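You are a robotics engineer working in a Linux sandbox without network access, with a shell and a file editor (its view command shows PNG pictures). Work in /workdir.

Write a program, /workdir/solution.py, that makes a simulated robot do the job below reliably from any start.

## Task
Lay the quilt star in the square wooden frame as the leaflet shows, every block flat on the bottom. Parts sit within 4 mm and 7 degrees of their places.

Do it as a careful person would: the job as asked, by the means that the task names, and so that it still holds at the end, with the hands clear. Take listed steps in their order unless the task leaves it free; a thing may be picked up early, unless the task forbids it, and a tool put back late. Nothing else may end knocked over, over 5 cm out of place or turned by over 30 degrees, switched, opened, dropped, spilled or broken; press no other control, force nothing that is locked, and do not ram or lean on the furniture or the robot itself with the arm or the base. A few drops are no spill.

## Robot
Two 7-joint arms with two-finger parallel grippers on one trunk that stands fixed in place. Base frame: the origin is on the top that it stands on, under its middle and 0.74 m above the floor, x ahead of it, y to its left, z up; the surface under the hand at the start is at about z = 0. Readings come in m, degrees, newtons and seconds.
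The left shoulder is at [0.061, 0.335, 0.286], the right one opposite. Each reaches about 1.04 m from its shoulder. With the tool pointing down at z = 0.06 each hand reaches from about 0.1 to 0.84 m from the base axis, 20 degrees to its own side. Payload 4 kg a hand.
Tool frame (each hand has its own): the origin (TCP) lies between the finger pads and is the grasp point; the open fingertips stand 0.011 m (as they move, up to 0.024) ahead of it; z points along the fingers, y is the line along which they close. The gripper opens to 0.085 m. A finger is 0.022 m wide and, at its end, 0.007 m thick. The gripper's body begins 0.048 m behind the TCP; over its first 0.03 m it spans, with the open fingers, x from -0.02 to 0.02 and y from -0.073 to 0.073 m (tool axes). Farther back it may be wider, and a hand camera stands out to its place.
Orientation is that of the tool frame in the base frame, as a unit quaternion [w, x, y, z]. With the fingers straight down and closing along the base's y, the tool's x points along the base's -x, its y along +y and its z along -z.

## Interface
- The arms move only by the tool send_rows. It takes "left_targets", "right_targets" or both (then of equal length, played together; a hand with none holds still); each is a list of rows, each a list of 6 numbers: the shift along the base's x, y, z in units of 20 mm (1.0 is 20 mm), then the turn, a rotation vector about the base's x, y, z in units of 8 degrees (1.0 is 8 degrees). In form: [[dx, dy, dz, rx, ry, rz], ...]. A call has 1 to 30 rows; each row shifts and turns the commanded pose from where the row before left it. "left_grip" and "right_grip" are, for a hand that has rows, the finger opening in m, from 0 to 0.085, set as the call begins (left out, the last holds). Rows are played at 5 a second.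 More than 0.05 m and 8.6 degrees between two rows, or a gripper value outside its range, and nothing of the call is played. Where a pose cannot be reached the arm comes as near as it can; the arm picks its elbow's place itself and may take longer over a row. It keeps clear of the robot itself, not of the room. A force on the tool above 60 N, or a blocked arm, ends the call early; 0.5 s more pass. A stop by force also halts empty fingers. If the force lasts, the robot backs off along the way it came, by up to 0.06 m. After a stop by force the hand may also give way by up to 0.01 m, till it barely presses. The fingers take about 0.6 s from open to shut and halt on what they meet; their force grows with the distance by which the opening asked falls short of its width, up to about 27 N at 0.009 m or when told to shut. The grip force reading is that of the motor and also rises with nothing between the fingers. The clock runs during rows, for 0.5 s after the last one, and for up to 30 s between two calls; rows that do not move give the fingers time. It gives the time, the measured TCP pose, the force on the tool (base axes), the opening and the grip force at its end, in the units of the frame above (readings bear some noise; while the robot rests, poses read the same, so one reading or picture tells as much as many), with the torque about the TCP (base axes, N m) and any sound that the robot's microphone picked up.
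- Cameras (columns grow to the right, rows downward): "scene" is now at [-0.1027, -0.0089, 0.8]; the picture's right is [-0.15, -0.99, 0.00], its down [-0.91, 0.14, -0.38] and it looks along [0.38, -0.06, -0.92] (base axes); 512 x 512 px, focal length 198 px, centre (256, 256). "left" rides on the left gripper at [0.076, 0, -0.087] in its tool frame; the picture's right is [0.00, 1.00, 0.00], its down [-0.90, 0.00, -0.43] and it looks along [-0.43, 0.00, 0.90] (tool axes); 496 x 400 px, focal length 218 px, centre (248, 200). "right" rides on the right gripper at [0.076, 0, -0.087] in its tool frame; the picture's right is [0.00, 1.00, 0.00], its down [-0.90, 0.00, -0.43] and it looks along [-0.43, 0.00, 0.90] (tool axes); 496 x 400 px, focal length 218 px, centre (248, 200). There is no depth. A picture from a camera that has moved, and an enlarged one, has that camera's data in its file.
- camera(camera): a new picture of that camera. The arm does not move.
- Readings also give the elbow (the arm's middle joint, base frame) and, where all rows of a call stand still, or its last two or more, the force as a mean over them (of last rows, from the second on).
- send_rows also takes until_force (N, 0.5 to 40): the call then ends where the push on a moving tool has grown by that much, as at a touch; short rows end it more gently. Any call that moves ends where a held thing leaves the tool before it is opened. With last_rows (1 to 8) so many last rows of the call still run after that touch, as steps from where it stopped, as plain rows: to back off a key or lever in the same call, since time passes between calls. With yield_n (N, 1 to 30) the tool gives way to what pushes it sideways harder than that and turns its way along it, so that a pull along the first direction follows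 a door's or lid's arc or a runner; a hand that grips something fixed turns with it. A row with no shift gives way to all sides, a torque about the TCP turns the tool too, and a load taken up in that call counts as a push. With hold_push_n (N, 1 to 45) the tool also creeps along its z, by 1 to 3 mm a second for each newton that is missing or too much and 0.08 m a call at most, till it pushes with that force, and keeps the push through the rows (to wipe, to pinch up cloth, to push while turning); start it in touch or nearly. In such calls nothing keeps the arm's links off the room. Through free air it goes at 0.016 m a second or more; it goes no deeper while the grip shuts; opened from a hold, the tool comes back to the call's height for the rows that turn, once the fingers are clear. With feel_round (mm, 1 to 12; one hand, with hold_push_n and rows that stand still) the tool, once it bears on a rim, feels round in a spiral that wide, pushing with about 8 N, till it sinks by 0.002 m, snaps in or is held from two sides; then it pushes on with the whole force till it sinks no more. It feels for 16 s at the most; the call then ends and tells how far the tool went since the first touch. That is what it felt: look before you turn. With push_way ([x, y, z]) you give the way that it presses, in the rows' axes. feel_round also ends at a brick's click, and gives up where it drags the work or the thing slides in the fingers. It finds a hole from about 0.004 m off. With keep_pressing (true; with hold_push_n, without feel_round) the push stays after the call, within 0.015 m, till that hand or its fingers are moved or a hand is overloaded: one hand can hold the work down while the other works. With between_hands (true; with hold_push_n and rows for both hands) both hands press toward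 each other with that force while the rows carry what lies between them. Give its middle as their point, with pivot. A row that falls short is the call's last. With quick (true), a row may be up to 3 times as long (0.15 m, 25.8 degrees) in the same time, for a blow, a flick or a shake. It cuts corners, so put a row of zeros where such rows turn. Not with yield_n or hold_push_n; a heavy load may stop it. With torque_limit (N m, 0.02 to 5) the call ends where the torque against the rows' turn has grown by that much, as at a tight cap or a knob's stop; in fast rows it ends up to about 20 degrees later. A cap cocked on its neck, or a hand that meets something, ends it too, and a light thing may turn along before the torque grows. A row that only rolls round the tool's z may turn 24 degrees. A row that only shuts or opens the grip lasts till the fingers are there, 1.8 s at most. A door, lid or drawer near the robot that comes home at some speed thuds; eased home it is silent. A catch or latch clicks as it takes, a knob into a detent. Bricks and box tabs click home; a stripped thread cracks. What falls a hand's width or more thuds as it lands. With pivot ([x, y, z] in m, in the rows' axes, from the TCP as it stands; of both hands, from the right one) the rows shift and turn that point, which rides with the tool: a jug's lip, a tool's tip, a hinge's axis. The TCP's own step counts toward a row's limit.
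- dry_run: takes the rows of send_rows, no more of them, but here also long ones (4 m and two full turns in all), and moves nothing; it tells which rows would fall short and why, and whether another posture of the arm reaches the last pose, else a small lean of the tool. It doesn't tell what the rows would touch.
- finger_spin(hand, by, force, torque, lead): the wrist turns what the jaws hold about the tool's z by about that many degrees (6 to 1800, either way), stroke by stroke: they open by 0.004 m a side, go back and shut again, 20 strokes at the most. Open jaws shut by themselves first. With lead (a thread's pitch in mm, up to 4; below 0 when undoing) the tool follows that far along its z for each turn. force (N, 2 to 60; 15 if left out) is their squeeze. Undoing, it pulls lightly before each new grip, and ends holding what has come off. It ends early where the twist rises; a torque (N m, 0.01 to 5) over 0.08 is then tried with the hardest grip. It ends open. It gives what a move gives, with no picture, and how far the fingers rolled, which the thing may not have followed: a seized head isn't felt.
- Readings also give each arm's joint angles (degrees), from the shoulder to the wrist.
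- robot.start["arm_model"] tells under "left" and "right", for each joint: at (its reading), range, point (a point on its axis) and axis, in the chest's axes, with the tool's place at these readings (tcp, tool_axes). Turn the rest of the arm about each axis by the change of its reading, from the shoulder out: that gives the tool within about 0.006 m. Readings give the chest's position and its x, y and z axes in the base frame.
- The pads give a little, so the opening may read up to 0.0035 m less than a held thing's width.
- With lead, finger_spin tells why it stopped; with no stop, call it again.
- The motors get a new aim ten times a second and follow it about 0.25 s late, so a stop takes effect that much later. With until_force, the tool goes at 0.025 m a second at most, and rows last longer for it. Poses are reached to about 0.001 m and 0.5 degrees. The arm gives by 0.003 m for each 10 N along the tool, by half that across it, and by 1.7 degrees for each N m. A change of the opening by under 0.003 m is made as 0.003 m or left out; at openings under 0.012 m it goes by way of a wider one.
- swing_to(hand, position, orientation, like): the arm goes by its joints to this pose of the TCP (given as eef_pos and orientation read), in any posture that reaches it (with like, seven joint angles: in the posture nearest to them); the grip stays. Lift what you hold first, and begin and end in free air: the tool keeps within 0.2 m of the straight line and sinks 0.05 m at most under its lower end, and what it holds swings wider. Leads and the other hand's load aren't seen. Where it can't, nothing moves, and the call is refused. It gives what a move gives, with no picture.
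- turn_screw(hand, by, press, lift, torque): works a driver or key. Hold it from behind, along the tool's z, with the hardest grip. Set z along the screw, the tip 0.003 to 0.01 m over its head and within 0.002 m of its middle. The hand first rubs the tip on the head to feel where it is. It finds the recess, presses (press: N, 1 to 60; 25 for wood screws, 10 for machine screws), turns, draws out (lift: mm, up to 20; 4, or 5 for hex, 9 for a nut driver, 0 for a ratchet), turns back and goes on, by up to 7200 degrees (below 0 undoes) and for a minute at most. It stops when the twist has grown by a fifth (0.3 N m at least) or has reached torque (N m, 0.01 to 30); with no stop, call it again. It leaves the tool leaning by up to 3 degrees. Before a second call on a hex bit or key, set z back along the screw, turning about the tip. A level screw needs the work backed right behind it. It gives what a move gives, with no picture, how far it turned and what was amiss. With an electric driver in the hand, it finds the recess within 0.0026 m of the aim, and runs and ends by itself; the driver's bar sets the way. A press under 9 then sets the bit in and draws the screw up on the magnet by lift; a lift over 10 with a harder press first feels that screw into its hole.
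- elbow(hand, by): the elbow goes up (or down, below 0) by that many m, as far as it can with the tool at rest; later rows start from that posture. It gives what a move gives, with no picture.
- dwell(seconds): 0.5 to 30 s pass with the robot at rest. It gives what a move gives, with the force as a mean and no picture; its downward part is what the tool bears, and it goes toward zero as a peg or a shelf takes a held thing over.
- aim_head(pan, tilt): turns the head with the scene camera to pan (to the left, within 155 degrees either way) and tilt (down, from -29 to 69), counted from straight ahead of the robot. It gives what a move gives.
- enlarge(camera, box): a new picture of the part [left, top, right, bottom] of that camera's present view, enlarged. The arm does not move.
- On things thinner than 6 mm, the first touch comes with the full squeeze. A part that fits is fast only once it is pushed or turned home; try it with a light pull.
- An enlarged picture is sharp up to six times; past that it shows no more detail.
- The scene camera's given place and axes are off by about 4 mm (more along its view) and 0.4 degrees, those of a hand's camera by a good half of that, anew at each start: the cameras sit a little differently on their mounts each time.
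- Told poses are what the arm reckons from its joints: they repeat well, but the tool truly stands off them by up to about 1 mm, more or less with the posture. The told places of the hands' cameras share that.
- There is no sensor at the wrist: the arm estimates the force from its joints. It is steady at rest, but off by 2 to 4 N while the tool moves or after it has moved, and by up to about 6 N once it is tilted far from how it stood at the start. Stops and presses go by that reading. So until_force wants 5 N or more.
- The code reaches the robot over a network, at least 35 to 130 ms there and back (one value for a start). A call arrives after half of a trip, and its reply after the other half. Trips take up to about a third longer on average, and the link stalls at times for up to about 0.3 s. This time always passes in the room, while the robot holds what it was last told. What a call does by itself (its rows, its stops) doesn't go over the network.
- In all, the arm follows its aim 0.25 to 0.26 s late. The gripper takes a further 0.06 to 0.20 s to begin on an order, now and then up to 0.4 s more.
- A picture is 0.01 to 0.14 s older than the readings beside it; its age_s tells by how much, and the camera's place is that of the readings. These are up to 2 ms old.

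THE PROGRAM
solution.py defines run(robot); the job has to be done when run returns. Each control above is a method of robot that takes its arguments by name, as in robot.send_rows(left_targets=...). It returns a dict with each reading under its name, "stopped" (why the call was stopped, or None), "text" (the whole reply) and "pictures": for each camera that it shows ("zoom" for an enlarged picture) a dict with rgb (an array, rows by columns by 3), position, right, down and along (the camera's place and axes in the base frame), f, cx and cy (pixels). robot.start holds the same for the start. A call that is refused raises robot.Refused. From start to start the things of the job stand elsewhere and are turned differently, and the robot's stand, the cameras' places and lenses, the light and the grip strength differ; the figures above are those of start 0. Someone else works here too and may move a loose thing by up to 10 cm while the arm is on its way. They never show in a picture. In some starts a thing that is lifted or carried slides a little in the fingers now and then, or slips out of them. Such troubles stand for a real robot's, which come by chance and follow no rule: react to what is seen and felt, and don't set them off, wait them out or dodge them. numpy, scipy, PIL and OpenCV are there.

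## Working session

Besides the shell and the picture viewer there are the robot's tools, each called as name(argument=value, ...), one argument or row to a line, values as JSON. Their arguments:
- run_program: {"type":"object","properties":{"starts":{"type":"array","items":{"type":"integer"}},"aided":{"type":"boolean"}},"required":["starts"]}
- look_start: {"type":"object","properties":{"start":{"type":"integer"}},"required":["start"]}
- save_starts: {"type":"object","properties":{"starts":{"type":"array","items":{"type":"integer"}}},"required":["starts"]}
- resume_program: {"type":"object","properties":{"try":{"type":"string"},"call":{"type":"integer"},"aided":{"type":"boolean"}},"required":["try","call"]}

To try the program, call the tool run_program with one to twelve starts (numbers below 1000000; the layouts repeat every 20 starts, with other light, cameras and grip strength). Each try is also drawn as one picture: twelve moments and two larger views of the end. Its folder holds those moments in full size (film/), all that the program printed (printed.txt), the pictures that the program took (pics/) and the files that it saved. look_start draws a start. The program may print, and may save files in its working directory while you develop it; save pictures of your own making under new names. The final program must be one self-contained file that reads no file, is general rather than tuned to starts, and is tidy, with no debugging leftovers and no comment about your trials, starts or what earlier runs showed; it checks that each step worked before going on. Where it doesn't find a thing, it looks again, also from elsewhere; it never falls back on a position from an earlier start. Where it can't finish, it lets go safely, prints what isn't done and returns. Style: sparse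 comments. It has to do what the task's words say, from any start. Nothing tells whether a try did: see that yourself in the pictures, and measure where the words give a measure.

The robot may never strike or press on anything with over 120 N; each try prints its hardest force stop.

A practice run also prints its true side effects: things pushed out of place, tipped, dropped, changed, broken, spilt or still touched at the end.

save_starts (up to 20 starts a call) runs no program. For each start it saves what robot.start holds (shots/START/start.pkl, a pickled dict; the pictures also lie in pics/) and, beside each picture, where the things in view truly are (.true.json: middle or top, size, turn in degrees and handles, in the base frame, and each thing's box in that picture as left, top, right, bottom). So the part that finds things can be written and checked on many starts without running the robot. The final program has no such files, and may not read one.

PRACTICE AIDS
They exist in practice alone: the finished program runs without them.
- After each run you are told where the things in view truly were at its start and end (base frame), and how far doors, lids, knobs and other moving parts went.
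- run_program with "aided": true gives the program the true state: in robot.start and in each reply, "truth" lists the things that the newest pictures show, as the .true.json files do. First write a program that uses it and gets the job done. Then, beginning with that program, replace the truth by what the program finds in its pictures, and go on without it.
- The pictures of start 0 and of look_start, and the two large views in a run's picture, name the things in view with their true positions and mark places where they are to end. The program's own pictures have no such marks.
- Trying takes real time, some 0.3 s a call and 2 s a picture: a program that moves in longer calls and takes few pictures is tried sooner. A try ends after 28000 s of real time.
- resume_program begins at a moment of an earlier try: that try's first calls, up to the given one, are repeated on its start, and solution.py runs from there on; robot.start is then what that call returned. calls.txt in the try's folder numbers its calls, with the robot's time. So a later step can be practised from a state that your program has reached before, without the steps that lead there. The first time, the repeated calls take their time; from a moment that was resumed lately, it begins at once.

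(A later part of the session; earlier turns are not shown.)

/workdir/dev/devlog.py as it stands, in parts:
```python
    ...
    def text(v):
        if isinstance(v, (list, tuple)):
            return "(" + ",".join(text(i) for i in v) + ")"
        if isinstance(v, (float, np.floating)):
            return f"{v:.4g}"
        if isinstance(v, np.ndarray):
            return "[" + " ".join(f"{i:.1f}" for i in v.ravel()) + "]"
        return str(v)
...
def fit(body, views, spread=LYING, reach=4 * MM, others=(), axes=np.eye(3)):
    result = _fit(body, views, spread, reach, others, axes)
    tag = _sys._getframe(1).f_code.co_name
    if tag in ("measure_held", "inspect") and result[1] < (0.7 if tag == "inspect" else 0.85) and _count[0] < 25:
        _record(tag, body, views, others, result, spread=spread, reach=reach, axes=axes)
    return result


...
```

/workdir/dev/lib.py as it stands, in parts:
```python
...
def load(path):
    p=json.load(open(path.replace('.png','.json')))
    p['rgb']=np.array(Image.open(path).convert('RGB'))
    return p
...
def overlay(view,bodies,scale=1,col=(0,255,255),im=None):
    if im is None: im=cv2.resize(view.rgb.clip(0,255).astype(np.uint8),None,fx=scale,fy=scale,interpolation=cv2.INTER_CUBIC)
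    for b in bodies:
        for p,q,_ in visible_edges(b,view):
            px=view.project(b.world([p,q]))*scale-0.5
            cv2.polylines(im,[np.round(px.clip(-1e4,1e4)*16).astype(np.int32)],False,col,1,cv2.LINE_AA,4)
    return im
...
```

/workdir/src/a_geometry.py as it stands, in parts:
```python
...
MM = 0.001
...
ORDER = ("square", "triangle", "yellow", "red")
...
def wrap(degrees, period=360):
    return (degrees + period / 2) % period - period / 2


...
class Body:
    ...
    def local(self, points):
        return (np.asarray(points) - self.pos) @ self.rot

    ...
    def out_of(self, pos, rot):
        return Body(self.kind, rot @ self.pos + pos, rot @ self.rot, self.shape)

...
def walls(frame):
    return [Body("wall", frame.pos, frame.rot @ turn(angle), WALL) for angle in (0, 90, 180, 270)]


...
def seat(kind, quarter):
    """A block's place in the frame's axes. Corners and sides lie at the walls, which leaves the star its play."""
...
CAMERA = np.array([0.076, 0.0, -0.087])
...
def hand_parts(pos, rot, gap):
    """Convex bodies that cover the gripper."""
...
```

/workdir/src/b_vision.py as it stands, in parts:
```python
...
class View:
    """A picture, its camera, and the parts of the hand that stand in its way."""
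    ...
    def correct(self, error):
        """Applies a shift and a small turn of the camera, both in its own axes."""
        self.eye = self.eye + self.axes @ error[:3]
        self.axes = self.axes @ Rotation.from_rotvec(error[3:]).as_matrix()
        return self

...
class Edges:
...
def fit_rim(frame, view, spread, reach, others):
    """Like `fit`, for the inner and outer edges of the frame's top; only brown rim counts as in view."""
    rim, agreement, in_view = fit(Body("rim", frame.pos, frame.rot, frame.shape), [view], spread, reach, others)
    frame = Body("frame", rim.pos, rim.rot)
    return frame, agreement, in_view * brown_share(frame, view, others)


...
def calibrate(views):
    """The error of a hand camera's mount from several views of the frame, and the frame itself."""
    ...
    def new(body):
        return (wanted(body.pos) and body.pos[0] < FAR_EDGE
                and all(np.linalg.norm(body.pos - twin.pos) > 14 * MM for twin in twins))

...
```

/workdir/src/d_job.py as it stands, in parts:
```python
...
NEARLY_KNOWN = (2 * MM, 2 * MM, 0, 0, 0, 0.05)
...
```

```bash
cd /workdir && python3 - <<'E'
from PIL import Image, ImageDraw
import glob
W=400
sheet=Image.new('RGB',(W*5,int(W*0.81)*2))
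for i,s in enumerate(range(110,120)):
    f=sorted(glob.glob(f'runs/020_start{s}/pics/*_zoom.png'),key=lambda p:int(p.split('/')[-1].split('_')[0]))[-1]
    im=Image.open(f).convert('RGB').resize((W,int(W*0.81)))
    ImageDraw.Draw(im).text((4,4),str(s),fill=(255,0,255))
    sheet.paste(im,((i%5)*W,(i//5)*int(W*0.81)))
sheet.save('dev/ends_020.png')
E
cat > /tmp/m.py <<'E'
import numpy as np, itertools
R={
110:((.362,.013,105),[(.293,.052,106),(.401,.082,16),(.431,-.026,-165),(.323,-.056,106)],[(.302,-.004,-75),(.423,.03,106),(.379,-.047,15),(.346,.074,-164)],[(.396,.04,38),(.39,-.021,-52),(.336,.047,-52),(.328,-.013,-142)],[(.404,.008,-7),(.32,.019,173),(.368,.056,-97)]),
111:((.408,.003,-90),[(.464,-.053,-180),(.352,.059,-180),(.464,.059,-180),(.352,-.054,90)],[(.471,.004,90),(.408,.066,-180),(.409,-.06,0),(.345,.003,-90)],[(.369,-.013,-158),(.392,.043,-68),(.448,.019,-157),(.425,-.038,-66)],[(.369,.019,-22),(.391,-.037,67),(.424,.041,-112)]),
112:((.429,-.031,-92),[(.371,-.086,-2),(.374,.026,-1),(.486,.023,178),(.483,-.089,89)],[(.366,-.03,-92),(.43,.031,179),(.491,-.033,89),(.427,-.094,-2)],[(.389,-.046,-159),(.468,-.016,-159),(.445,-.073,111),(.414,.008,-69)],[(.39,-.014,-24),(.468,-.049,-25),(.411,-.07,-114)]),
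113:((.419,.045,87),[(.367,.104,86),(.478,.097,176),(.36,-.008,-93),(.472,-.014,86)],[(.422,.108,177),(.356,.048,-93),(.416,-.018,-3),(.482,.041,86)],[(.378,.03,19),(.434,.004,-71),(.405,.085,-71),(.46,.059,18)],[(.382,.063,-26),(.458,.026,154),(.438,.084,-116)]),
114:((.363,-.014,-83),[(.315,-.076,-83),(.301,.035,-83),(.412,.049,-83),(.426,-.063,-173)],[(.356,.049,-173),(.302,-.021,-83),(.371,-.075,7),(.426,-.006,97)],[(.401,.006,-150),(.326,-.035,29),(.343,.025,-61),(.385,-.051,119)],[(.323,-.002,-16),(.376,.026,-105),(.352,-.055,-106)]),
115:((.409,-.039,-98),[(.457,-.102,-8),(.347,-.087,172),(.361,.025,172),(.473,.009,-98)],[(.401,-.101,-8),(.418,.024,172),(.348,-.03,-98),(.472,-.047,82)],[(.452,-.027,15),(.399,.004,-75),(.368,-.049,15),(.421,-.081,-75)],[(.373,-.016,-30),(.388,-.076,-120),(.447,-.061,-30)]),
116:((.405,.039,11),[(.34,.084,-79),(.36,-.026,-80),(.449,.105,-80),(.47,-.005,-79)],[(.417,-.023,11),(.393,.101,-169),(.467,.051,101),(.343,.028,-79)],[(.441,.063,-146),(.369,.015,-147),(.381,.075,-57),(.429,.003,-57)],[(.363,.047,-12),(.414,.081,-102),(.397,-.002,78)]),
117:((.389,.078,-180),[(.333,.022,180),(.333,.134,-180),(.445,.134,-90),(.445,.022,180)],[(.326,.077,-90),(.389,.015,0),(.389,.141,-180),(.452,.078,90)],[(.429,.095,-157),(.406,.038,-67),(.349,.061,-158),(.373,.118,-68)],[(.428,.062,158),(.35,.094,158),(.406,.117,-113)]),
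118:((.309,.008,-87),[(.256,-.051,93),(.25,.061,-177),(.362,.067,-87),(.368,-.045,-177)],[(.312,-.055,3),(.246,.005,-87),(.372,.012,93),(.307,.071,-177)],[(.349,.027,-155),(.328,-.032,-65),(.292,.047,-64),(.27,-.011,-154)],[(.269,.023,-20),(.324,.048,-110),(.351,-.006,-20)]),
119:((.328,.046,-175),[(.267,.097,-175),(.278,-.015,-175),(.379,.106,-85),(.389,-.005,-175)],[(.333,-.017,5),(.323,.108,-175),(.391,.052,95),(.266,.04,-85)],[(.29,.026,28),(.366,.065,-153),(.308,.085,-62),(.348,.008,118)],[(.37,.033,-18),(.316,.005,-108),(.341,.087,-108)]),
}
s=.045; h=s*(1+np.sqrt(.5)); st=s*np.cos(np.radians(22.5))
def P(r,a): return r*np.array([np.cos(np.radians(a)),np.sin(np.radians(a))])
seats=[((h-s/2)*np.sqrt(2),45,0,90),(h-s*np.sqrt(.5)/2,0,90,360),(st,22.5,22.5,180),(st,67.5,67.5,180)]
for k,(f,*g) in R.items():
    wd=wa=0
    for (r,a,y,p),bl in zip(seats,g):
        for b in bl:
            d,q=min((np.linalg.norm(np.array(f[:2])+P(r,f[2]+a+90*q)-b[:2]),q) for q in range(4))
            wd=max(wd,d); wa=max(wa,abs((b[2]-f[2]-y-90*q+p/2)%p-p/2))
    print(k,round(wd*1000,1),wa)
E
python3 /tmp/m.py
```

```text
110 2.9 1.0
111 3.2 1.5
112 3.4 1.0
113 2.5 1.5
114 3.0 0.5
115 3.2 0.5
116 2.5 1.0
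117 2.4 0.5
118 2.8 0.5
119 2.7 0.5
```

View /workdir/dev/ends_020.png

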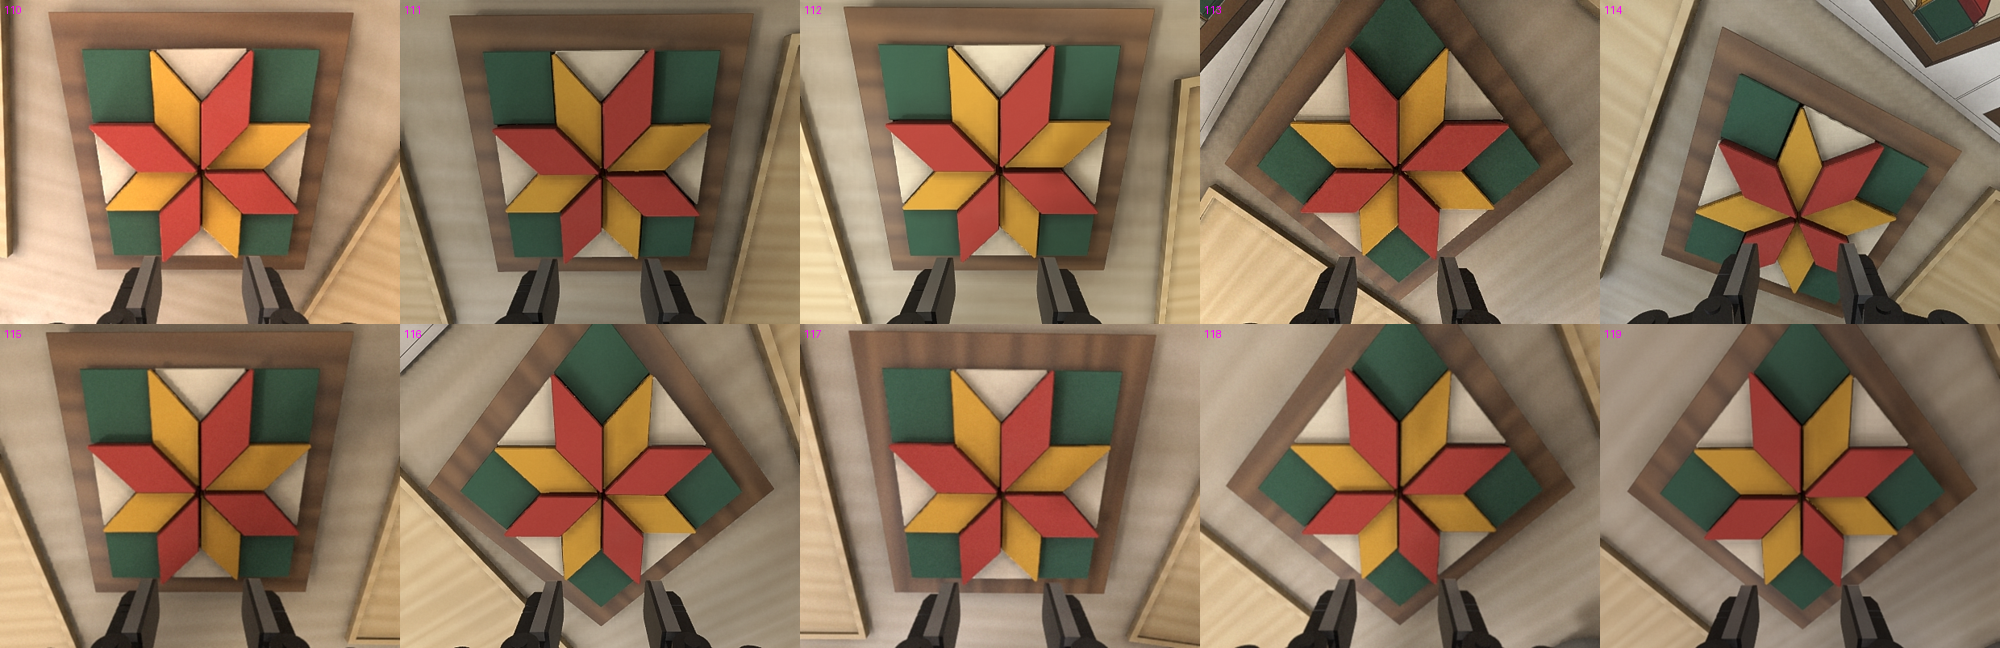

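```bash
cd /workdir && cat > /tmp/c.py <<'E'
import glob,re,os
code={'send_rows':'s','dry_run':'d','enlarge':'e','camera':'c','swing_to':'w','aim_head':'a','elbow':''}
for d in sorted(glob.glob('runs/019_*')+glob.glob('runs/020_*')):
    rows=[l.split() for l in open(d+'/calls.txt') if l.strip()]
    rows=[r for r in rows if code.get(r[3],'?')]
    s=''.join(code.get(r[3],'?') for r in rows)
    looks=[(rows[m.start()][0],rows[m.start()][1],s[max(0,m.start()-12):m.start()]) for m in re.finditer(r'(d+se){3}',s)]
    log=open(d+'/log.txt').read() if os.path.exists(d+'/log.txt') else None
    print(d, 'logged slips',log and log.count('left the tool'), 'reloc', log and len(re.findall(r'^relocate',log,re.M)))
    print('    ',looks)
E
python3 /tmp/c.py; ls runs/020_start113/pics | head -12; cat runs/020_start113/pics/$(ls runs/020_start113/pics | grep json | sed -n 20p)
```

```text
runs/019_start100 logged slips 7 reloc 10
     [('10', '32.7', 'sswwaceee'), ('29', '63.3', 'dsedsesssdss'), ('82', '125.8', 'csssssssdses'), ('100', '147.4', 'dsedsesssdss'), ('154', '210.5', 'ecssssssssss'), ('180', '241.1', 'secsssssssss'), ('195', '259.5', 'dsedsesssdss'), ('204', '297.2', 'dssdsedsedse'), ('398', '566.2', 'dsedsesssdss'), ('423', '611.4', 'eeedsesssdss'), ('450', '660.5', 'edsesssdssss'), ('468', '684.5', 'dsedsesssdss'), ('514', '740.0', 'sesdsesssdss'), ('541', '788.2', 'edsesssdssss')]
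runs/019_start101 logged slips 0 reloc 2
     [('10', '33.0', 'sswwaceee'), ('23', '62.3', 'sedsedseseee'), ('58', '109.0', 'ssssssssssss'), ('67', '118.7', 'sssdsedsedse'), ('76', '130.2', 'dsedsedsedse'), ('109', '185.2', 'sssssdseseee'), ('239', '432.3', 'sdsecsssssss'), ('266', '465.8', 'csssssssssss'), ('290', '494.8', 'dsecssssssss'), ('346', '572.1', 'ssssssssssss'), ('369', '598.1', 'sdsecsssssss'), ('397', '629.5', 'ssssssssssss')]
runs/019_start102 logged slips 0 reloc 0
     [('10', '30.0', 'sswwaceee'), ('113', '160.0', 'ssssssssdses'), ('149', '204.7', 'ssssssssssss')]
runs/019_start103 logged slips 0 reloc 0
     [('10', '30.9', 'sswwaceee'), ('65', '101.4', 'csssssssdses'), ('112', '158.5', 'sdsecsssssss'), ('139', '191.2', 'csssssssssss'), ('166', '222.7', 'csssssssssss')]
runs/019_start104 logged slips 1 reloc 1
     [('10', '34.9', 'sswwaceee'), ('82', '136.2', 'ecssssssdses'), ('113', '175.6', 'ssssssssssss'), ('137', '206.4', 'dsecssssssss'), ('187', '275.3', 'dsecssssssss'), ('426', '578.0', 'esdssesssdss')]
runs/019_start105 logged slips 1 reloc 3
     [('10', '31.1', 'sswwaceee'), ('23', '58.9', 'sedsedseseee'), ('102', '173.6', 'sssssdseseee'), ('139', '224.9', 'sdsecsssssss'), ('154', '244.3', 'dsedsesssdss'), ('187', '278.9', 'csssssssssss'), ('222', '326.0', 'ssssdsesdsse'), ('252', '362.4', 'dsecssssssss'), ('371', '513.0', 'edsesssdssss')]
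runs/019_start106 logged slips 0 reloc 0
     [('10', '33.3', 'sswwaceee'), ('88', '146.8', 'sssssdseseee'), ('125', '199.2', 'sdsecsssssss'), ('151', '229.0', 'ecssssssssss')]
runs/019_start107 logged slips 0 reloc 2
     [('10', '28.0', 'sswwaceee'), ('63', '100.0', 'ssssssssdses'), ('134', '197.2', 'csssssssssss'), ('334', '489.5', 'secsssssssss'), ('343', '499.5', 'sssdsedsedse'), ('494', '682.7', 'sssssdseseee')]
runs/019_start108 logged slips 0 reloc 0
     [('10', '29.9', 'sswwaceee'), ('89', '130.4', 'ssssssssdses'), ('115', '162.6', 'sdsecsssssss'), ('142', '191.6', 'csssssssssss')]
runs/019_start109 logged slips 1 reloc 2
     [('10', '28.5', 'sswwaceee'), ('109', '146.9', 'ssssssssdses'), ('139', '183.0', 'dsecssssssss'), ('168', '216.7', 'ssssssssssss'), ('226', '304.8', 'dsedsesssdss'), ('235', '344.2', 'dssdsedsedse')]
runs/020_start110 logged slips None reloc None
     [('10', '29.8', 'sswwaceee'), ('19', '45.6', 'eeedsedsedse'), ('28', '55.4', 'dsedsedsedse'), ('105', '162.3', 'sssssdseseee'), ('147', '217.1', 'secsssssssss'), ('175', '247.5', 'ssssssssssss'), ('214', '294.8', 'ssssdsesdsse')]
runs/020_start111 logged slips None reloc None
     [('10', '32.0', 'sswwaceee'), ('90', '153.4', 'sssssdseseee'), ('127', '210.9', 'sdsecsssssss'), ('155', '243.9', 'ssssssssssss'), ('224', '347.1', 'seddseeedsse'), ('324', '468.3', 'dsedsesssdss'), ('351', '516.3', 'edsesssdssss')]
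runs/020_start112 logged slips None reloc None
     [('10', '28.0', 'sswwaceee'), ('74', '112.9', 'ssssssssdses'), ('127', '182.7', 'secsssssssss'), ('151', '212.3', 'dsecssssssss'), ('196', '274.0', 'edsesssdssss'), ('284', '395.6', 'dsedsesssdss'), ('311', '441.9', 'edsesssdssss'), ('332', '471.0', 'dsedsesssdss'), ('435', '592.6', 'sesdsesssdss')]
runs/020_start113 logged slips None reloc None
     [('10', '27.7', 'sswwaceee'), ('94', '143.0', 'ssssssssdses'), ('122', '182.2', 'secsssssssss'), ('152', '216.3', 'ssssssssssss'), ('338', '464.8', 'sssssdseseee'), ('395', '552.4', 'sssssdseseee'), ('414', '584.9', 'seseeedsesss'), ('448', '648.0', 'dssssdseseee'), ('457', '660.7', 'eeedsedsedse'), ('501', '727.4', 'sdsecsssssss')]
runs/020_start114 logged slips None reloc None
     [('10', '30.6', 'sswwaceee'), ('66', '103.6', 'ssssssssdses'), ('117', '167.6', 'secsssssssss'), ('144', '196.7', 'csssssssssss'), ('368', '485.0', 'dsedsesssdss'), ('395', '534.3', 'edsesssdssss'), ('502', '659.3', 'ecssssssssss'), ('518', '687.0', 'sedsedseseee')]
runs/020_start115 logged slips None reloc None
     [('10', '30.8', 'sswwaceee'), ('93', '134.3', 'ssssssssdses'), ('119', '170.3', 'sdsecsssssss'), ('145', '200.7', 'ecssssssssss')]
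runs/020_start116 logged slips None reloc None
     [('10', '27.1', 'sswwaceee'), ('109', '164.1', 'sssssdseseee'), ('147', '215.8', 'ssdsecssssss'), ('171', '242.4', 'dsecssssssss'), ('202', '276.1', 'ssssssssssss')]
runs/020_start117 logged slips None reloc None
     [('10', '30.6', 'sswwaceee'), ('96', '148.7', 'sssssdseseee'), ('134', '201.7', 'dsecssssssss'), ('159', '229.4', 'secsssssssss'), ('211', '295.1', 'ecssssssssss'), ('220', '303.6', 'sssdsedsedse')]
runs/020_start118 logged slips None reloc None
     [('10', '29.9', 'sswwaceee'), ('66', '104.3', 'csssssssdses'), ('121', '179.0', 'ecssssssssss'), ('178', '245.3', 'csssssssssss')]
runs/020_start119 logged slips None reloc None
     [('10', '29.0', 'sswwaceee'), ('126', '197.9', 'ssssssssdses'), ('160', '241.4', 'ssssssssssss'), ('189', '272.4', 'ssssssssssss')]
000_left.json
000_left.png
000_right.json
000_right.png
000_scene.json
000_scene.png
008_scene.json
008_scene.png
009_zoom.json
009_zoom.png
010_zoom.json
010_zoom.png
{"position": [0.4913, 0.4403, 0.1549], "right": [0.9994, -0.033, -0.0027], "down": [-0.0287, -0.9051, 0.4241], "along": [-0.0164, -0.4239, -0.9056], "f": 464.8, "cx": 251.2, "cy": 178.7, "age_s": 0.096}
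```

```bash
cd /workdir && python3 - <<'E'
from PIL import Image, ImageDraw
import glob
def sheet(s,lo,hi,name,W=300,cols=6):
    fs=sorted(glob.glob(f'runs/020_start{s}/pics/*.png'),key=lambda p:int(p.split('/')[-1].split('_')[0]))
    fs=[f for f in fs if lo<=int(f.split('/')[-1].split('_')[0])<=hi]
    H=int(W*.81)
    sh=Image.new('RGB',(W*cols,H*((len(fs)+cols-1)//cols)))
    for i,f in enumerate(fs):
        im=Image.open(f).convert('RGB').resize((W,H)); ImageDraw.Draw(im).text((4,4),f.split('/')[-1],fill=(255,0,255))
        sh.paste(im,((i%cols)*W,(i//cols)*H))
    sh.save(name); print(len(fs))
sheet(113,335,530,'dev/s113.png',W=250,cols=8)
E
sed -n 320,470p runs/020_start113/calls.txt | awk '{printf "%s:%s ", $1, substr($4,1,2)}'
```

```text
53
320:se 321:se 322:se 323:se 324:se 325:se 326:se 327:se 328:se 329:se 330:se 331:dr 332:se 333:en 334:se 335:en 336:en 337:en 338:dr 339:se 340:en 341:dr 342:se 343:en 344:dr 345:se 346:en 347:se 348:en 349:en 350:en 351:dr 352:se 353:en 354:dr 355:se 356:en 357:se 358:se 359:se 360:dr 361:se 362:se 363:se 364:se 365:dr 366:se 367:en 368:se 369:se 370:se 371:dr 372:se 373:en 374:ca 375:se 376:se 377:se 378:se 379:se 380:se 381:se 382:se 383:se 384:se 385:se 386:se 387:se 388:dr 389:se 390:en 391:se 392:en 393:en 394:en 395:dr 396:se 397:en 398:dr 399:se 400:en 401:dr 402:se 403:en 404:se 405:en 406:en 407:en 408:dr 409:se 410:en 411:se 412:se 413:se 414:dr 415:se 416:en 417:dr 418:se 419:en 420:dr 421:se 422:en 423:dr 424:se 425:en 426:se 427:en 428:en 429:en 430:dr 431:se 432:en 433:se 434:se 435:se 436:dr 437:se 438:se 439:se 440:se 441:dr 442:se 443:en 444:se 445:en 446:en 447:en 448:dr 449:se 450:en 451:dr 452:se 453:en 454:dr 455:se 456:en 457:dr 458:se 459:en 460:dr 461:se 462:en 463:dr 464:se 465:en 466:se 467:en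 468:en 469:en 470:dr 
```

View /workdir/dev/s113.png

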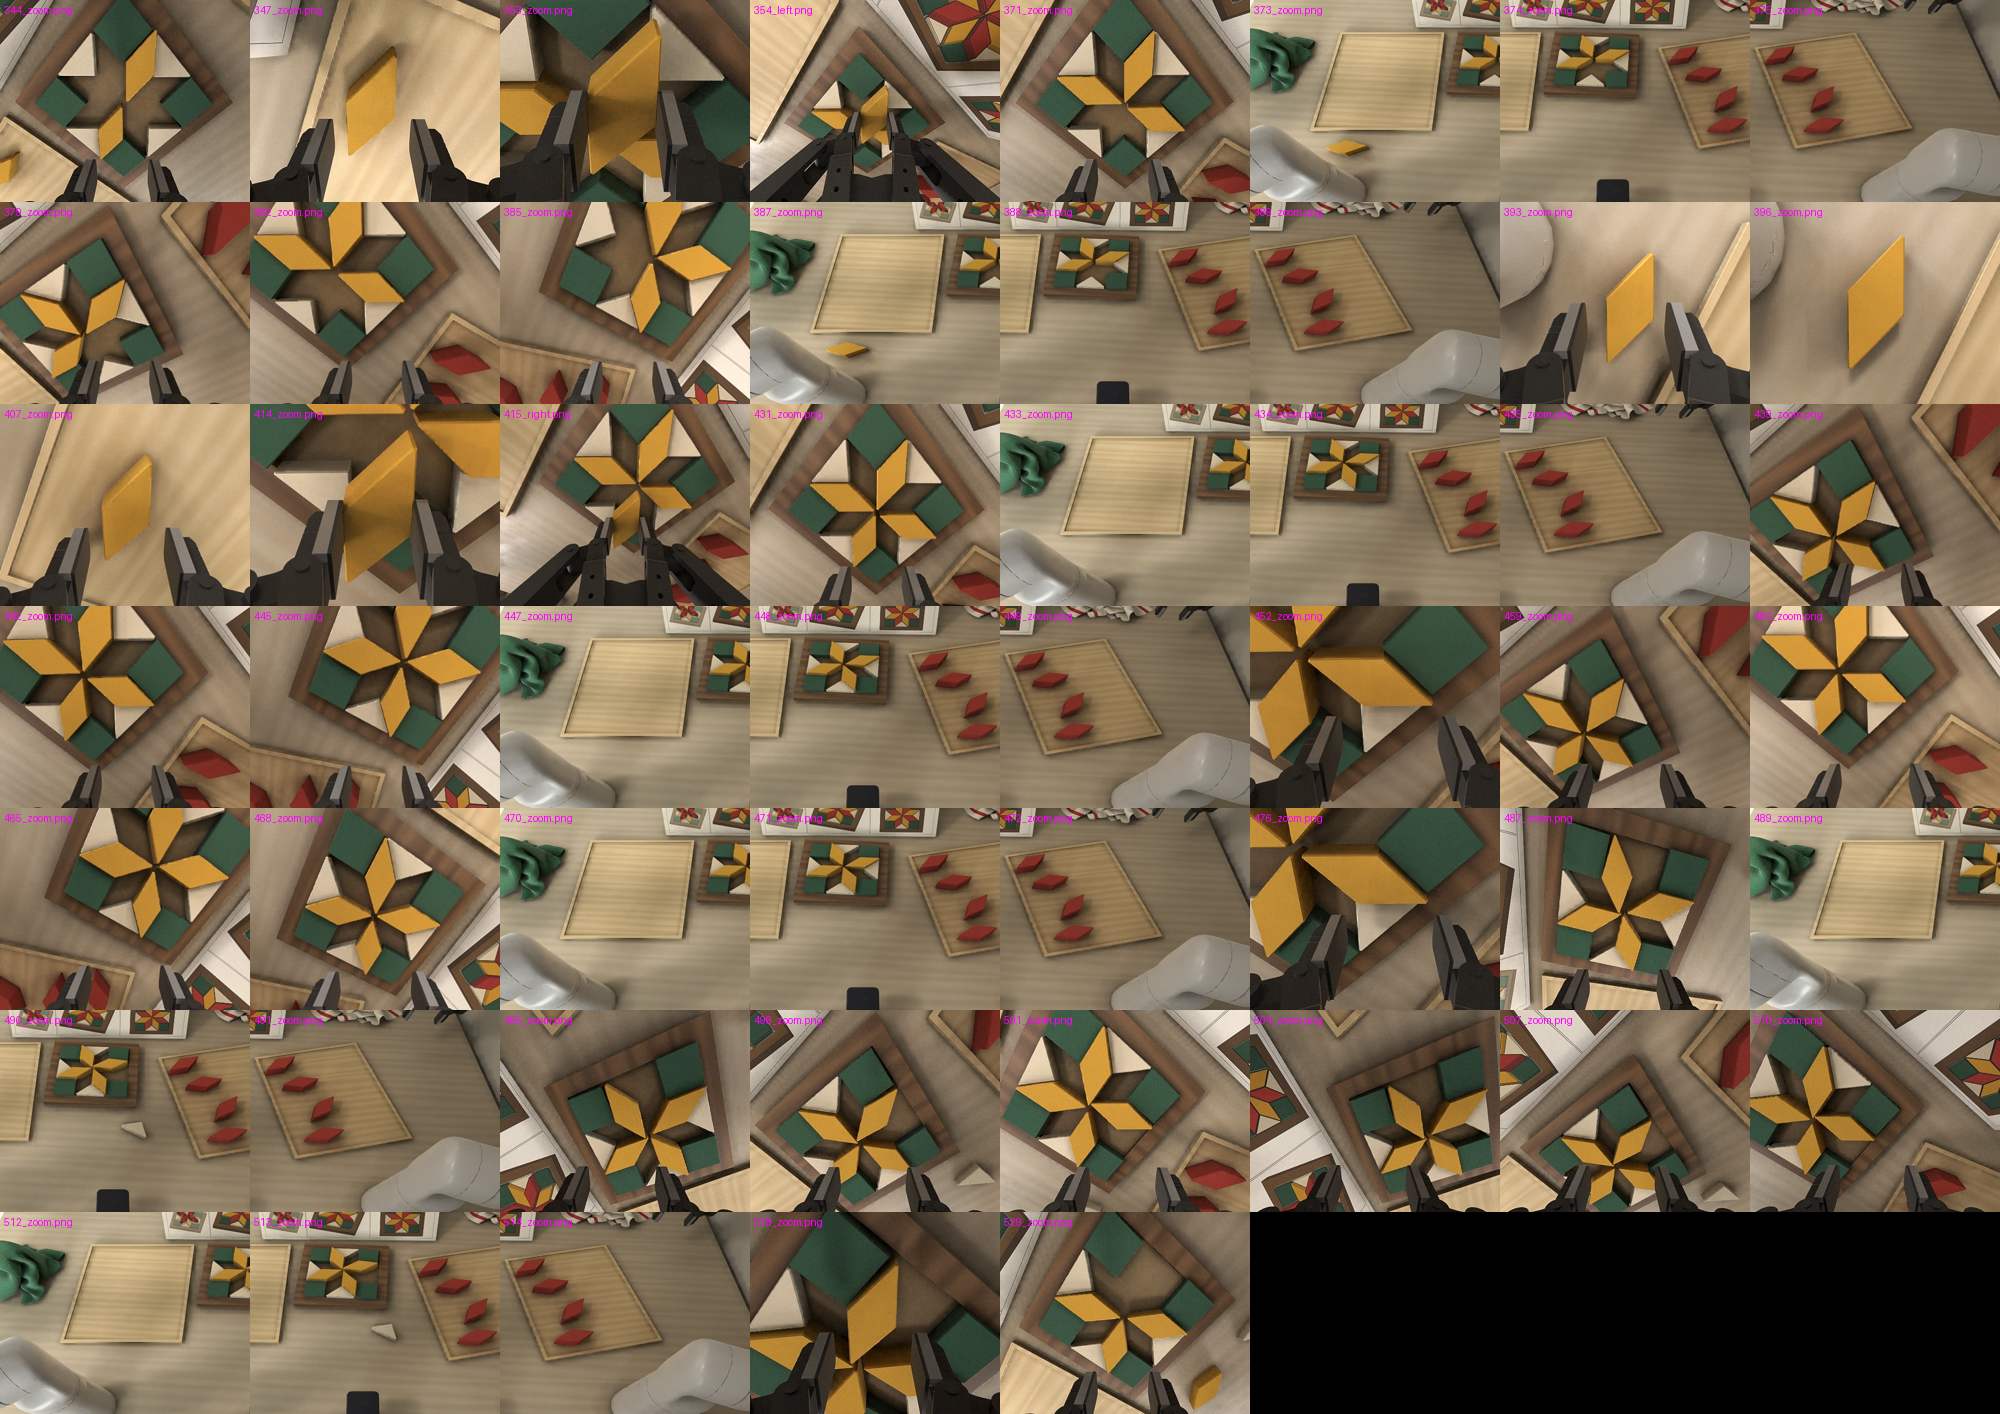

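```bash
cd /workdir && cat dev/lib.py; cat dev/build.py; cat dev/ed.py; cat dev/resume.py; cat dev/t13.py; cat dev/par.sh; nproc; mkdir -p bak/src_020 && cp src/*.py bak/src_020/ && cp solution.py bak/solution_020.py; grep -n "log(" src/d_job.py
```

```text
import json, glob, os, numpy as np
from PIL import Image
_src=''.join(open(f).read() for f in sorted(glob.glob('/workdir/src/[a-z]_*.py')))
def log(*a,**k): pass
exec(compile(_src,'sol','exec'))
def load(path):
    p=json.load(open(path.replace('.png','.json')))
    p['rgb']=np.array(Image.open(path).convert('RGB'))
    return p
def truth(s):
    T=json.load(open(f'/workdir/shots/{s%20}/pics/000_scene.true.json'))['things']
    out=[]
    for t in T:
        k=[k for k in ('frame','square','triangle','yellow','red') if k in t['name']]
        if k: out.append(Body.flat(k[0],t['centre'],t['yaw'],t['foot_top_z'][0]))
    return out
def overlay(view,bodies,scale=1,col=(0,255,255),im=None):
    if im is None: im=cv2.resize(view.rgb.clip(0,255).astype(np.uint8),None,fx=scale,fy=scale,interpolation=cv2.INTER_CUBIC)
    for b in bodies:
        for p,q,_ in visible_edges(b,view):
            px=view.project(b.world([p,q]))*scale-0.5
            cv2.polylines(im,[np.round(px.clip(-1e4,1e4)*16).astype(np.int32)],False,col,1,cv2.LINE_AA,4)
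    return im
def mont(ims,cols,out='/tmp/m.png'):
    w=max(i.shape[1] for i in ims); h=max(i.shape[0] for i in ims)
    W=np.zeros((h*((len(ims)+cols-1)//cols),w*cols,3),np.uint8)
    for j,im in enumerate(ims): W[(j//cols)*h:(j//cols)*h+im.shape[0],(j%cols)*w:(j%cols)*w+im.shape[1]]=im
    Image.fromarray(W).save(out)
import pickle
def unpack(t): return Body(t[0],t[1],t[2],None if t[3] is None else Shape(t[3]))
def case(path):
    c=pickle.load(open(path,'rb'))
    c['body']=unpack(c['body']); c['result']=unpack(c['result']); c['others']=[unpack(o) for o in c['others']]
    c['views']=[View(dict(v,rgb=cv2.imdecode(v['jpg'],1)),[unpack(o) for o in v['screens']]) for v in c['views']]
    return c
import glob, re, sys
src=''.join(open(f).read() for f in sorted(glob.glob('/workdir/src/[a-z]_*.py')))
if len(sys.argv)>1 and sys.argv[1]=='final':
    src=''.join(l for l in src.splitlines(True) if not re.match(r'\s*(if .*: )?log\(',l))
else:
    src+=open('/workdir/dev/devlog.py').read()
    for extra in sys.argv[1:]: src+=open(extra).read()
compile(src,'solution.py','exec')
open('/workdir/solution.py','w').write(src)
print(len(src.splitlines()),'lines')
import os
def sub(path,old,new,count=1):
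    s=open(os.path.join('/workdir/src',path)).read()
    assert s.count(old)>=1, ('missing',path,old[:60])
    assert count!=1 or s.count(old)==1, ('ambiguous',path,old[:60])
    open(os.path.join('/workdir/src',path),'w').write(s.replace(old,new))
def between(path,a,b,new):
    s=open(os.path.join('/workdir/src',path)).read()
    i=s.index(a); j=s.index(b,i) if b else len(s)
    open(os.path.join('/workdir/src',path),'w').write(s[:i]+new+s[j:])


_run = run


def run(robot):
    pictures = {side: robot.camera(camera=side)["pictures"][side] for side in SHOULDER}
    reply = robot.dwell(seconds=0.5)
    robot.start = dict(reply, pictures=pictures)
    _run(robot)
import sys,time; sys.path.insert(0,'/workdir/dev')
from lib import *
for d in sys.argv[1:]:
    s=int(d.split('start')[1]); T=[b for b in truth(s) if b.kind=='frame'][0]
    fs=sorted(glob.glob(d+'/pics/*zoom.png'), key=lambda f:int(os.path.basename(f).split('_')[0]))
    H=[f for f in fs if json.load(open(f.replace('.png','.json')))['position'][2]>0.6]
    out=[]; t=time.time()
    for k in range(0,min(len(H),12),3):
        r=distinct([i for f in H[k:k+3] for i in detect('frame',View(load(f)),0.0)])
        out.append('%d,%d:%.2f'%(*((r[0][0].pos-T.pos)[:2]*1e3).round(),r[0][1]) if r else '-')
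    t=(time.time()-t)/len(out)
    hand=[View(load(f)) for f in fs if f not in H][:3]
    q=[['%d:%.2f'%(spacing(b.pos,T.pos)*1e3,a) for b,a in detect('frame',v,0.0)[:1]] for v in hand]
    e,f=calibrate(hand)
    print(d[9:],'%.0fs'%t,*out,'|',*sum(q,[]),'|',None if e is None else '%.1f %.1f'%(spacing(f.pos,T.pos)*1e3,wrap(f.yaw-T.yaw,90)),flush=True)
(python3 $1 $(sed -n '1~2p' /tmp/l.txt) > /tmp/o1.txt &  python3 $1 $(sed -n '2~2p' /tmp/l.txt) > /tmp/o2.txt; wait); sort /tmp/o1.txt /tmp/o2.txt | sed 's/np.float64//g; s/012_start//; s/_locate//'
2
102:                log("   seen", (block.kind, quarter), (local.pos - place.pos)[:2] @ turn(90 * quarter)[:2, :2] * 1e3, round(wrap(local.yaw - place.yaw, SYMMETRY[block.kind]), 1))
104:        log("  loose", block.kind, block.pos * 1e3, round(block.yaw), "tilt", round(block.tilt), "foot", round(block.foot * 1e3, 1))
127:                log("   noted", body.kind, body.pos * 1e3, round(body.yaw, 1), round(sureness, 2))
143:        log("survey frames", [(b.pos * 1e3, round(b.yaw, 1), round(q, 2)) for b, q in frames])
210:        log("  frame", (frame.pos - level.pos) * 1e3, round(wrap(frame.yaw - level.yaw), 2), round(agreement, 2), round(agreement * in_view, 2))
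214:            log("  PUSHED?", (pushed.pos - level.pos) * 1e3, round(wrap(pushed.yaw - level.yaw), 2), round(better, 2), round(better * shown, 2))
248:        log("calibrated", arm.side, arm.camera_error * 1e3, shift * 1e3)
267:            if agreement < 0.7: log("  weak", key, round(agreement, 2), round(in_view, 2))
291:            log("  neighbour", other.kind, (body.pos - other.pos) * 1e3, round(agreement, 2), round(in_view, 2))
302:        log("relocate", block.kind, block.pos * 1e3, body.pos * 1e3, round(body.tilt), round(sureness, 2))
380:        log("choose", kind, blocks[row].pos * 1e3, round(blocks[row].yaw), quarters[column], costs.round(1).tolist())
391:            log("  check", (body.pos - block.pos) * 1e3, round(wrap(body.yaw - block.yaw), 1), round(agreement, 2), round(in_view, 2))
394:        log("  look", (body.pos - block.pos) * 1e3, round(wrap(body.yaw - block.yaw), 1), "foot", round(body.foot * 1e3, 1), round(agreement, 2), round(in_view, 2))
400:            log("  second look foot", round(body.foot * 1e3, 1), round(agreement, 2))
422:        log("take", arm.side, block.pos * 1e3, round(facing_of(tool_for(grasp.held, block)[1])), "slant", round(slant_of(tool_for(grasp.held, block)[1])), "cost", round(grasp.cost, 1), "open", grasp.opening)
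468:        log("  held", arm.rot.T @ (body.pos - before.pos) * 1e3, arm.rot.T @ Rotation.from_matrix(body.rot @ before.rot.T).as_rotvec(degrees=True), round(agreement, 2))
474:            log("  SLID?", arm.rot.T @ (slid.pos - before.pos) * 1e3, arm.rot.T @ Rotation.from_matrix(slid.rot @ before.rot.T).as_rotvec(degrees=True), round(better, 2))
486:        log("lay", kind, quarter, [((s[:2] @ turn(90 * quarter)[:2, :2] * 1e3).round(2).tolist(), round(h * 1e3)) for s, h in stages])
514:            log("  down", (local.pos - goal.pos) @ turn(90 * quarter) * 1e3, round(wrap(local.yaw - goal.yaw), 2), bool(stopped))
555:        log("  places", len(spots), len(options), len(rated), min([r[0] for r in rated] + [99]))
574:                log("aside", target.pos * 1e3, round(target.yaw), "tilt", round(target.tilt))
594:            log("blocked by", block.kind, block.pos * 1e3)
649:                log("TROUBLE", trouble)
670:    log(start=robot)
```

```bash
cd /workdir && python3 - <<'E'
from PIL import Image, ImageDraw
fs=['371_zoom','431_zoom','439_zoom','442_zoom','445_zoom','452_zoom']
sh=Image.new('RGB',(620*3,500*2))
for i,f in enumerate(fs):
    im=Image.open(f'runs/020_start113/pics/{f}.png').convert('RGB'); print(im.size); im=im.resize((620,500),Image.LANCZOS); ImageDraw.Draw(im).text((4,4),f,fill=(255,0,255))
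    sh.paste(im,((i%3)*620,(i//3)*500))
sh.save('dev/s113b.png')
E
```

```text
(496, 400)
(496, 400)
(496, 400)
(496, 400)
(496, 400)
(496, 400)
```

View /workdir/dev/s113b.png

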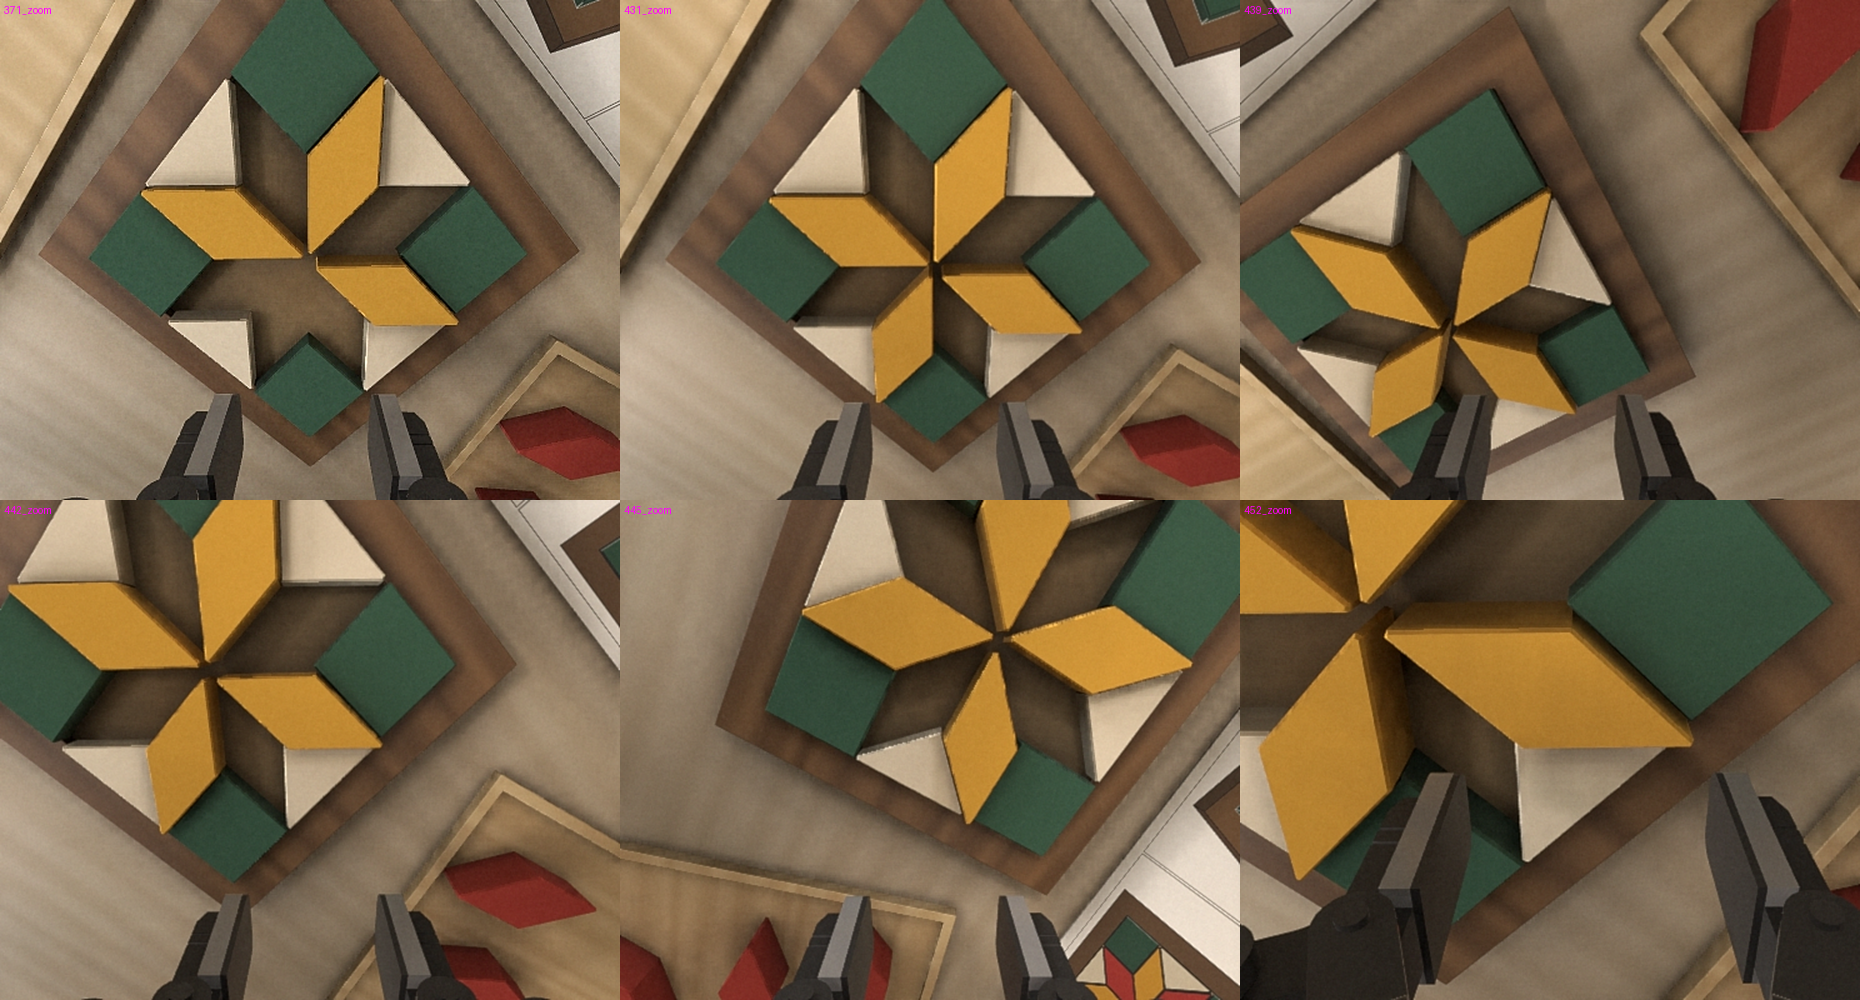

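```bash
cd /workdir && cat > dev/t14.py <<'E'
import sys; sys.path.insert(0,'/workdir/dev')
from lib import *
d='runs/020_start113/pics/'
fs=sorted(glob.glob(d+'*.png'), key=lambda f:int(os.path.basename(f).split('_')[0]))
print([os.path.basename(f)[:-4] for f in fs if 90<int(os.path.basename(f).split('_')[0])<125])
def V(n,err=None):
    p=load(d+n+'.png'); v=View(p)
    # tool pose from camera
    lens_axes=np.array([[0,1,0],[-.9,0,-.43],[-.43,0,.9]]).T; u,_,w=np.linalg.svd(lens_axes); lens_axes=u@w
    rot=v.axes@lens_axes.T; pos=v.eye-rot@CAMERA
    v.screens=hand_parts(pos,rot,0.045)
    return v if err is None else v.correct(err)
names=[os.path.basename(f)[:-4] for f in fs if 103<int(os.path.basename(f).split('_')[0])<116 and 'zoom' in f and json.load(open(f[:-3]+'json'))['position'][2]<.6][:3]
print(names)
err,frame=calibrate([V(n) for n in names]); print(err*1e3,frame.pos,frame.yaw)
for n in ['371_zoom','431_zoom']:
    v=V(n,err)
    S={(k,q):seat(k,q) for k in ORDER[:3] for q in range(4)}
    fr=fit_rim(frame,v,(0.004,0.004,0.001,0,0,0.03),5*MM,[b.out_of(frame.pos,frame.rot) for b in S.values()])[0]
    B={k:b.out_of(fr.pos,fr.rot) for k,b in S.items()}
    res=[]
    for k,b in B.items():
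        o=[x for x in B.values() if x is not b]+walls(fr)
        f,a,iv=fit(b,[v],NEARLY_KNOWN,3*MM,o)
        print(n,k,(b.local(f.pos)*1e3).round(1),round(wrap(f.yaw-b.yaw),1),round(a,2),round(iv,2))
        if k[0]=='triangle': res.append(f)
    Image.fromarray(overlay(v,res,3)).save(f'/tmp/{n}.png')
E
python3 dev/t14.py; grep -h "seen ('triangle'" runs/019_*/log.txt | head -5; cat dev/devlog.py
```

```text
['093_zoom', '094_left', '110_zoom', '115_zoom', '118_zoom', '121_zoom']
['110_zoom', '115_zoom']
[ 1.41673605  0.14539    -2.43037046  0.88330371  2.23590965  0.93132028] [0.41705579 0.04490535 0.011     ] -3.688957843152738
371_zoom ('square', 0) [-1.2  0.4  0. ] 0.3 0.85 0.86
371_zoom ('square', 1) [0.1 0.1 0. ] -0.1 1.0 0.74
371_zoom ('square', 2) [ 0.1 -0.3  0. ] 0.2 0.94 0.73
371_zoom ('square', 3) [-1.4 -0.4  0. ] -0.3 0.92 1.0
371_zoom ('triangle', 0) [-0.2  0.1  0. ] -0.1 1.0 0.53
371_zoom ('triangle', 1) [-0.5 -0.5  0. ] 0.2 0.89 1.0
371_zoom ('triangle', 2) [ 1.2 -0.3  0. ] 0.4 0.95 0.67
371_zoom ('triangle', 3) [-1.9 -0.1  0. ] 0.1 0.7 0.62
371_zoom ('yellow', 0) [-0.5  0.8  0. ] -0.2 1.0 1.0
371_zoom ('yellow', 1) [-0.2 -0.4  0. ] 0.7 1.0 0.75
371_zoom ('yellow', 2) [0.6 0.4 0. ] 0.2 0.23 1.0
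371_zoom ('yellow', 3) [ 1.5 -1.8  0. ] 0.6 0.92 1.0
431_zoom ('square', 0) [-1.   0.2  0. ] 0.1 0.78 0.94
431_zoom ('square', 1) [0. 0. 0.] -0.1 1.0 0.74
431_zoom ('square', 2) [-0.  0.  0.] 0.3 1.0 0.73
431_zoom ('square', 3) [-1.3 -0.4  0. ] -0.3 0.81 1.0
431_zoom ('triangle', 0) [-0.2 -0.1  0. ] -0.1 1.0 0.52
431_zoom ('triangle', 1) [-0.8 -0.4  0. ] 0.2 0.97 1.0
431_zoom ('triangle', 2) [ 0.5 -0.5  0. ] 0.2 1.0 0.66
431_zoom ('triangle', 3) [ 0.1 -0.2  0. ] 0.0 0.66 0.59
431_zoom ('yellow', 0) [-0.5  0.6  0. ] -0.2 1.0 1.0
431_zoom ('yellow', 1) [-0.4 -0.5  0. ] 0.7 1.0 0.75
431_zoom ('yellow', 2) [0.6 0.2 0. ] 0.5 0.98 1.0
431_zoom ('yellow', 3) [ 1.5 -1.7  0. ] 0.9 0.96 1.0


def log(*items, start=None):
    np.set_printoptions(precision=2, suppress=True, linewidth=250)
    def text(v):
        if isinstance(v, (list, tuple)):
            return "(" + ",".join(text(i) for i in v) + ")"
        if isinstance(v, (float, np.floating)):
            return f"{v:.4g}"
        if isinstance(v, np.ndarray):
            return "[" + " ".join(f"{i:.1f}" for i in v.ravel()) + "]"
        return str(v)
    with open("log.txt", "a") as f:
        print(*map(text, items), file=f)


import pickle, sys as _sys
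_fit, _fit_lying, _count = fit, fit_lying, [0]


def _pack(b):
    return (b.kind, b.pos, b.rot, None if b.kind in SHAPE else b.shape.corners)


def _record(tag, body, views, others, result, **more):
    _count[0] += 1
    name = f"case_{_count[0]:03d}_{tag}_{body.kind}_{round(100 * result[1])}.pkl"
    pickle.dump(dict(body=_pack(body), result=_pack(result[0]), others=[_pack(o) for o in others], **more,
                     views=[dict(jpg=cv2.imencode(".png", v.raw)[1], position=v.eye, right=v.axes[:, 0], down=v.axes[:, 1], along=v.axes[:, 2],
                                 f=v.focal, cx=v.centre[0], cy=v.centre[1], screens=[_pack(o) for o in v.screens]) for v in views]), open(name, "wb"))
    log("   case", name)


_view_init = View.__init__


def _init(self, picture, screens=()):
    _view_init(self, picture, screens)
    self.raw = np.ascontiguousarray(picture["rgb"], np.uint8)


View.__init__ = _init


def fit(body, views, spread=LYING, reach=4 * MM, others=(), axes=np.eye(3)):
    result = _fit(body, views, spread, reach, others, axes)
    tag = _sys._getframe(1).f_code.co_name
    if tag in ("measure_held", "inspect") and result[1] < (0.7 if tag == "inspect" else 0.85) and _count[0] < 25:
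        _record(tag, body, views, others, result, spread=spread, reach=reach, axes=axes)
    return result


def fit_lying(body, views, others):
    result = _fit_lying(body, views, others)
    if result[1] < 0.85 and _count[0] < 25:
        _record("lying", body, views, others, result)
    return result


_locate = locate


def locate(kind, views, wanted, others, hints=()):
    import time
    t0 = time.process_time()
    result = _locate(kind, views, wanted, others, hints)
    caller = _sys._getframe(1).f_locals
    block = caller.get("block")
    log("   locate", kind, round(time.process_time() - t0, 1), "s", [(b.pos * 1e3, round(b.tilt), round(q, 2)) for b, q in result[:3]])
    if block is not None:
        _record("locate", block, views, others, result[0] if result else (block, 0))
    return result
```

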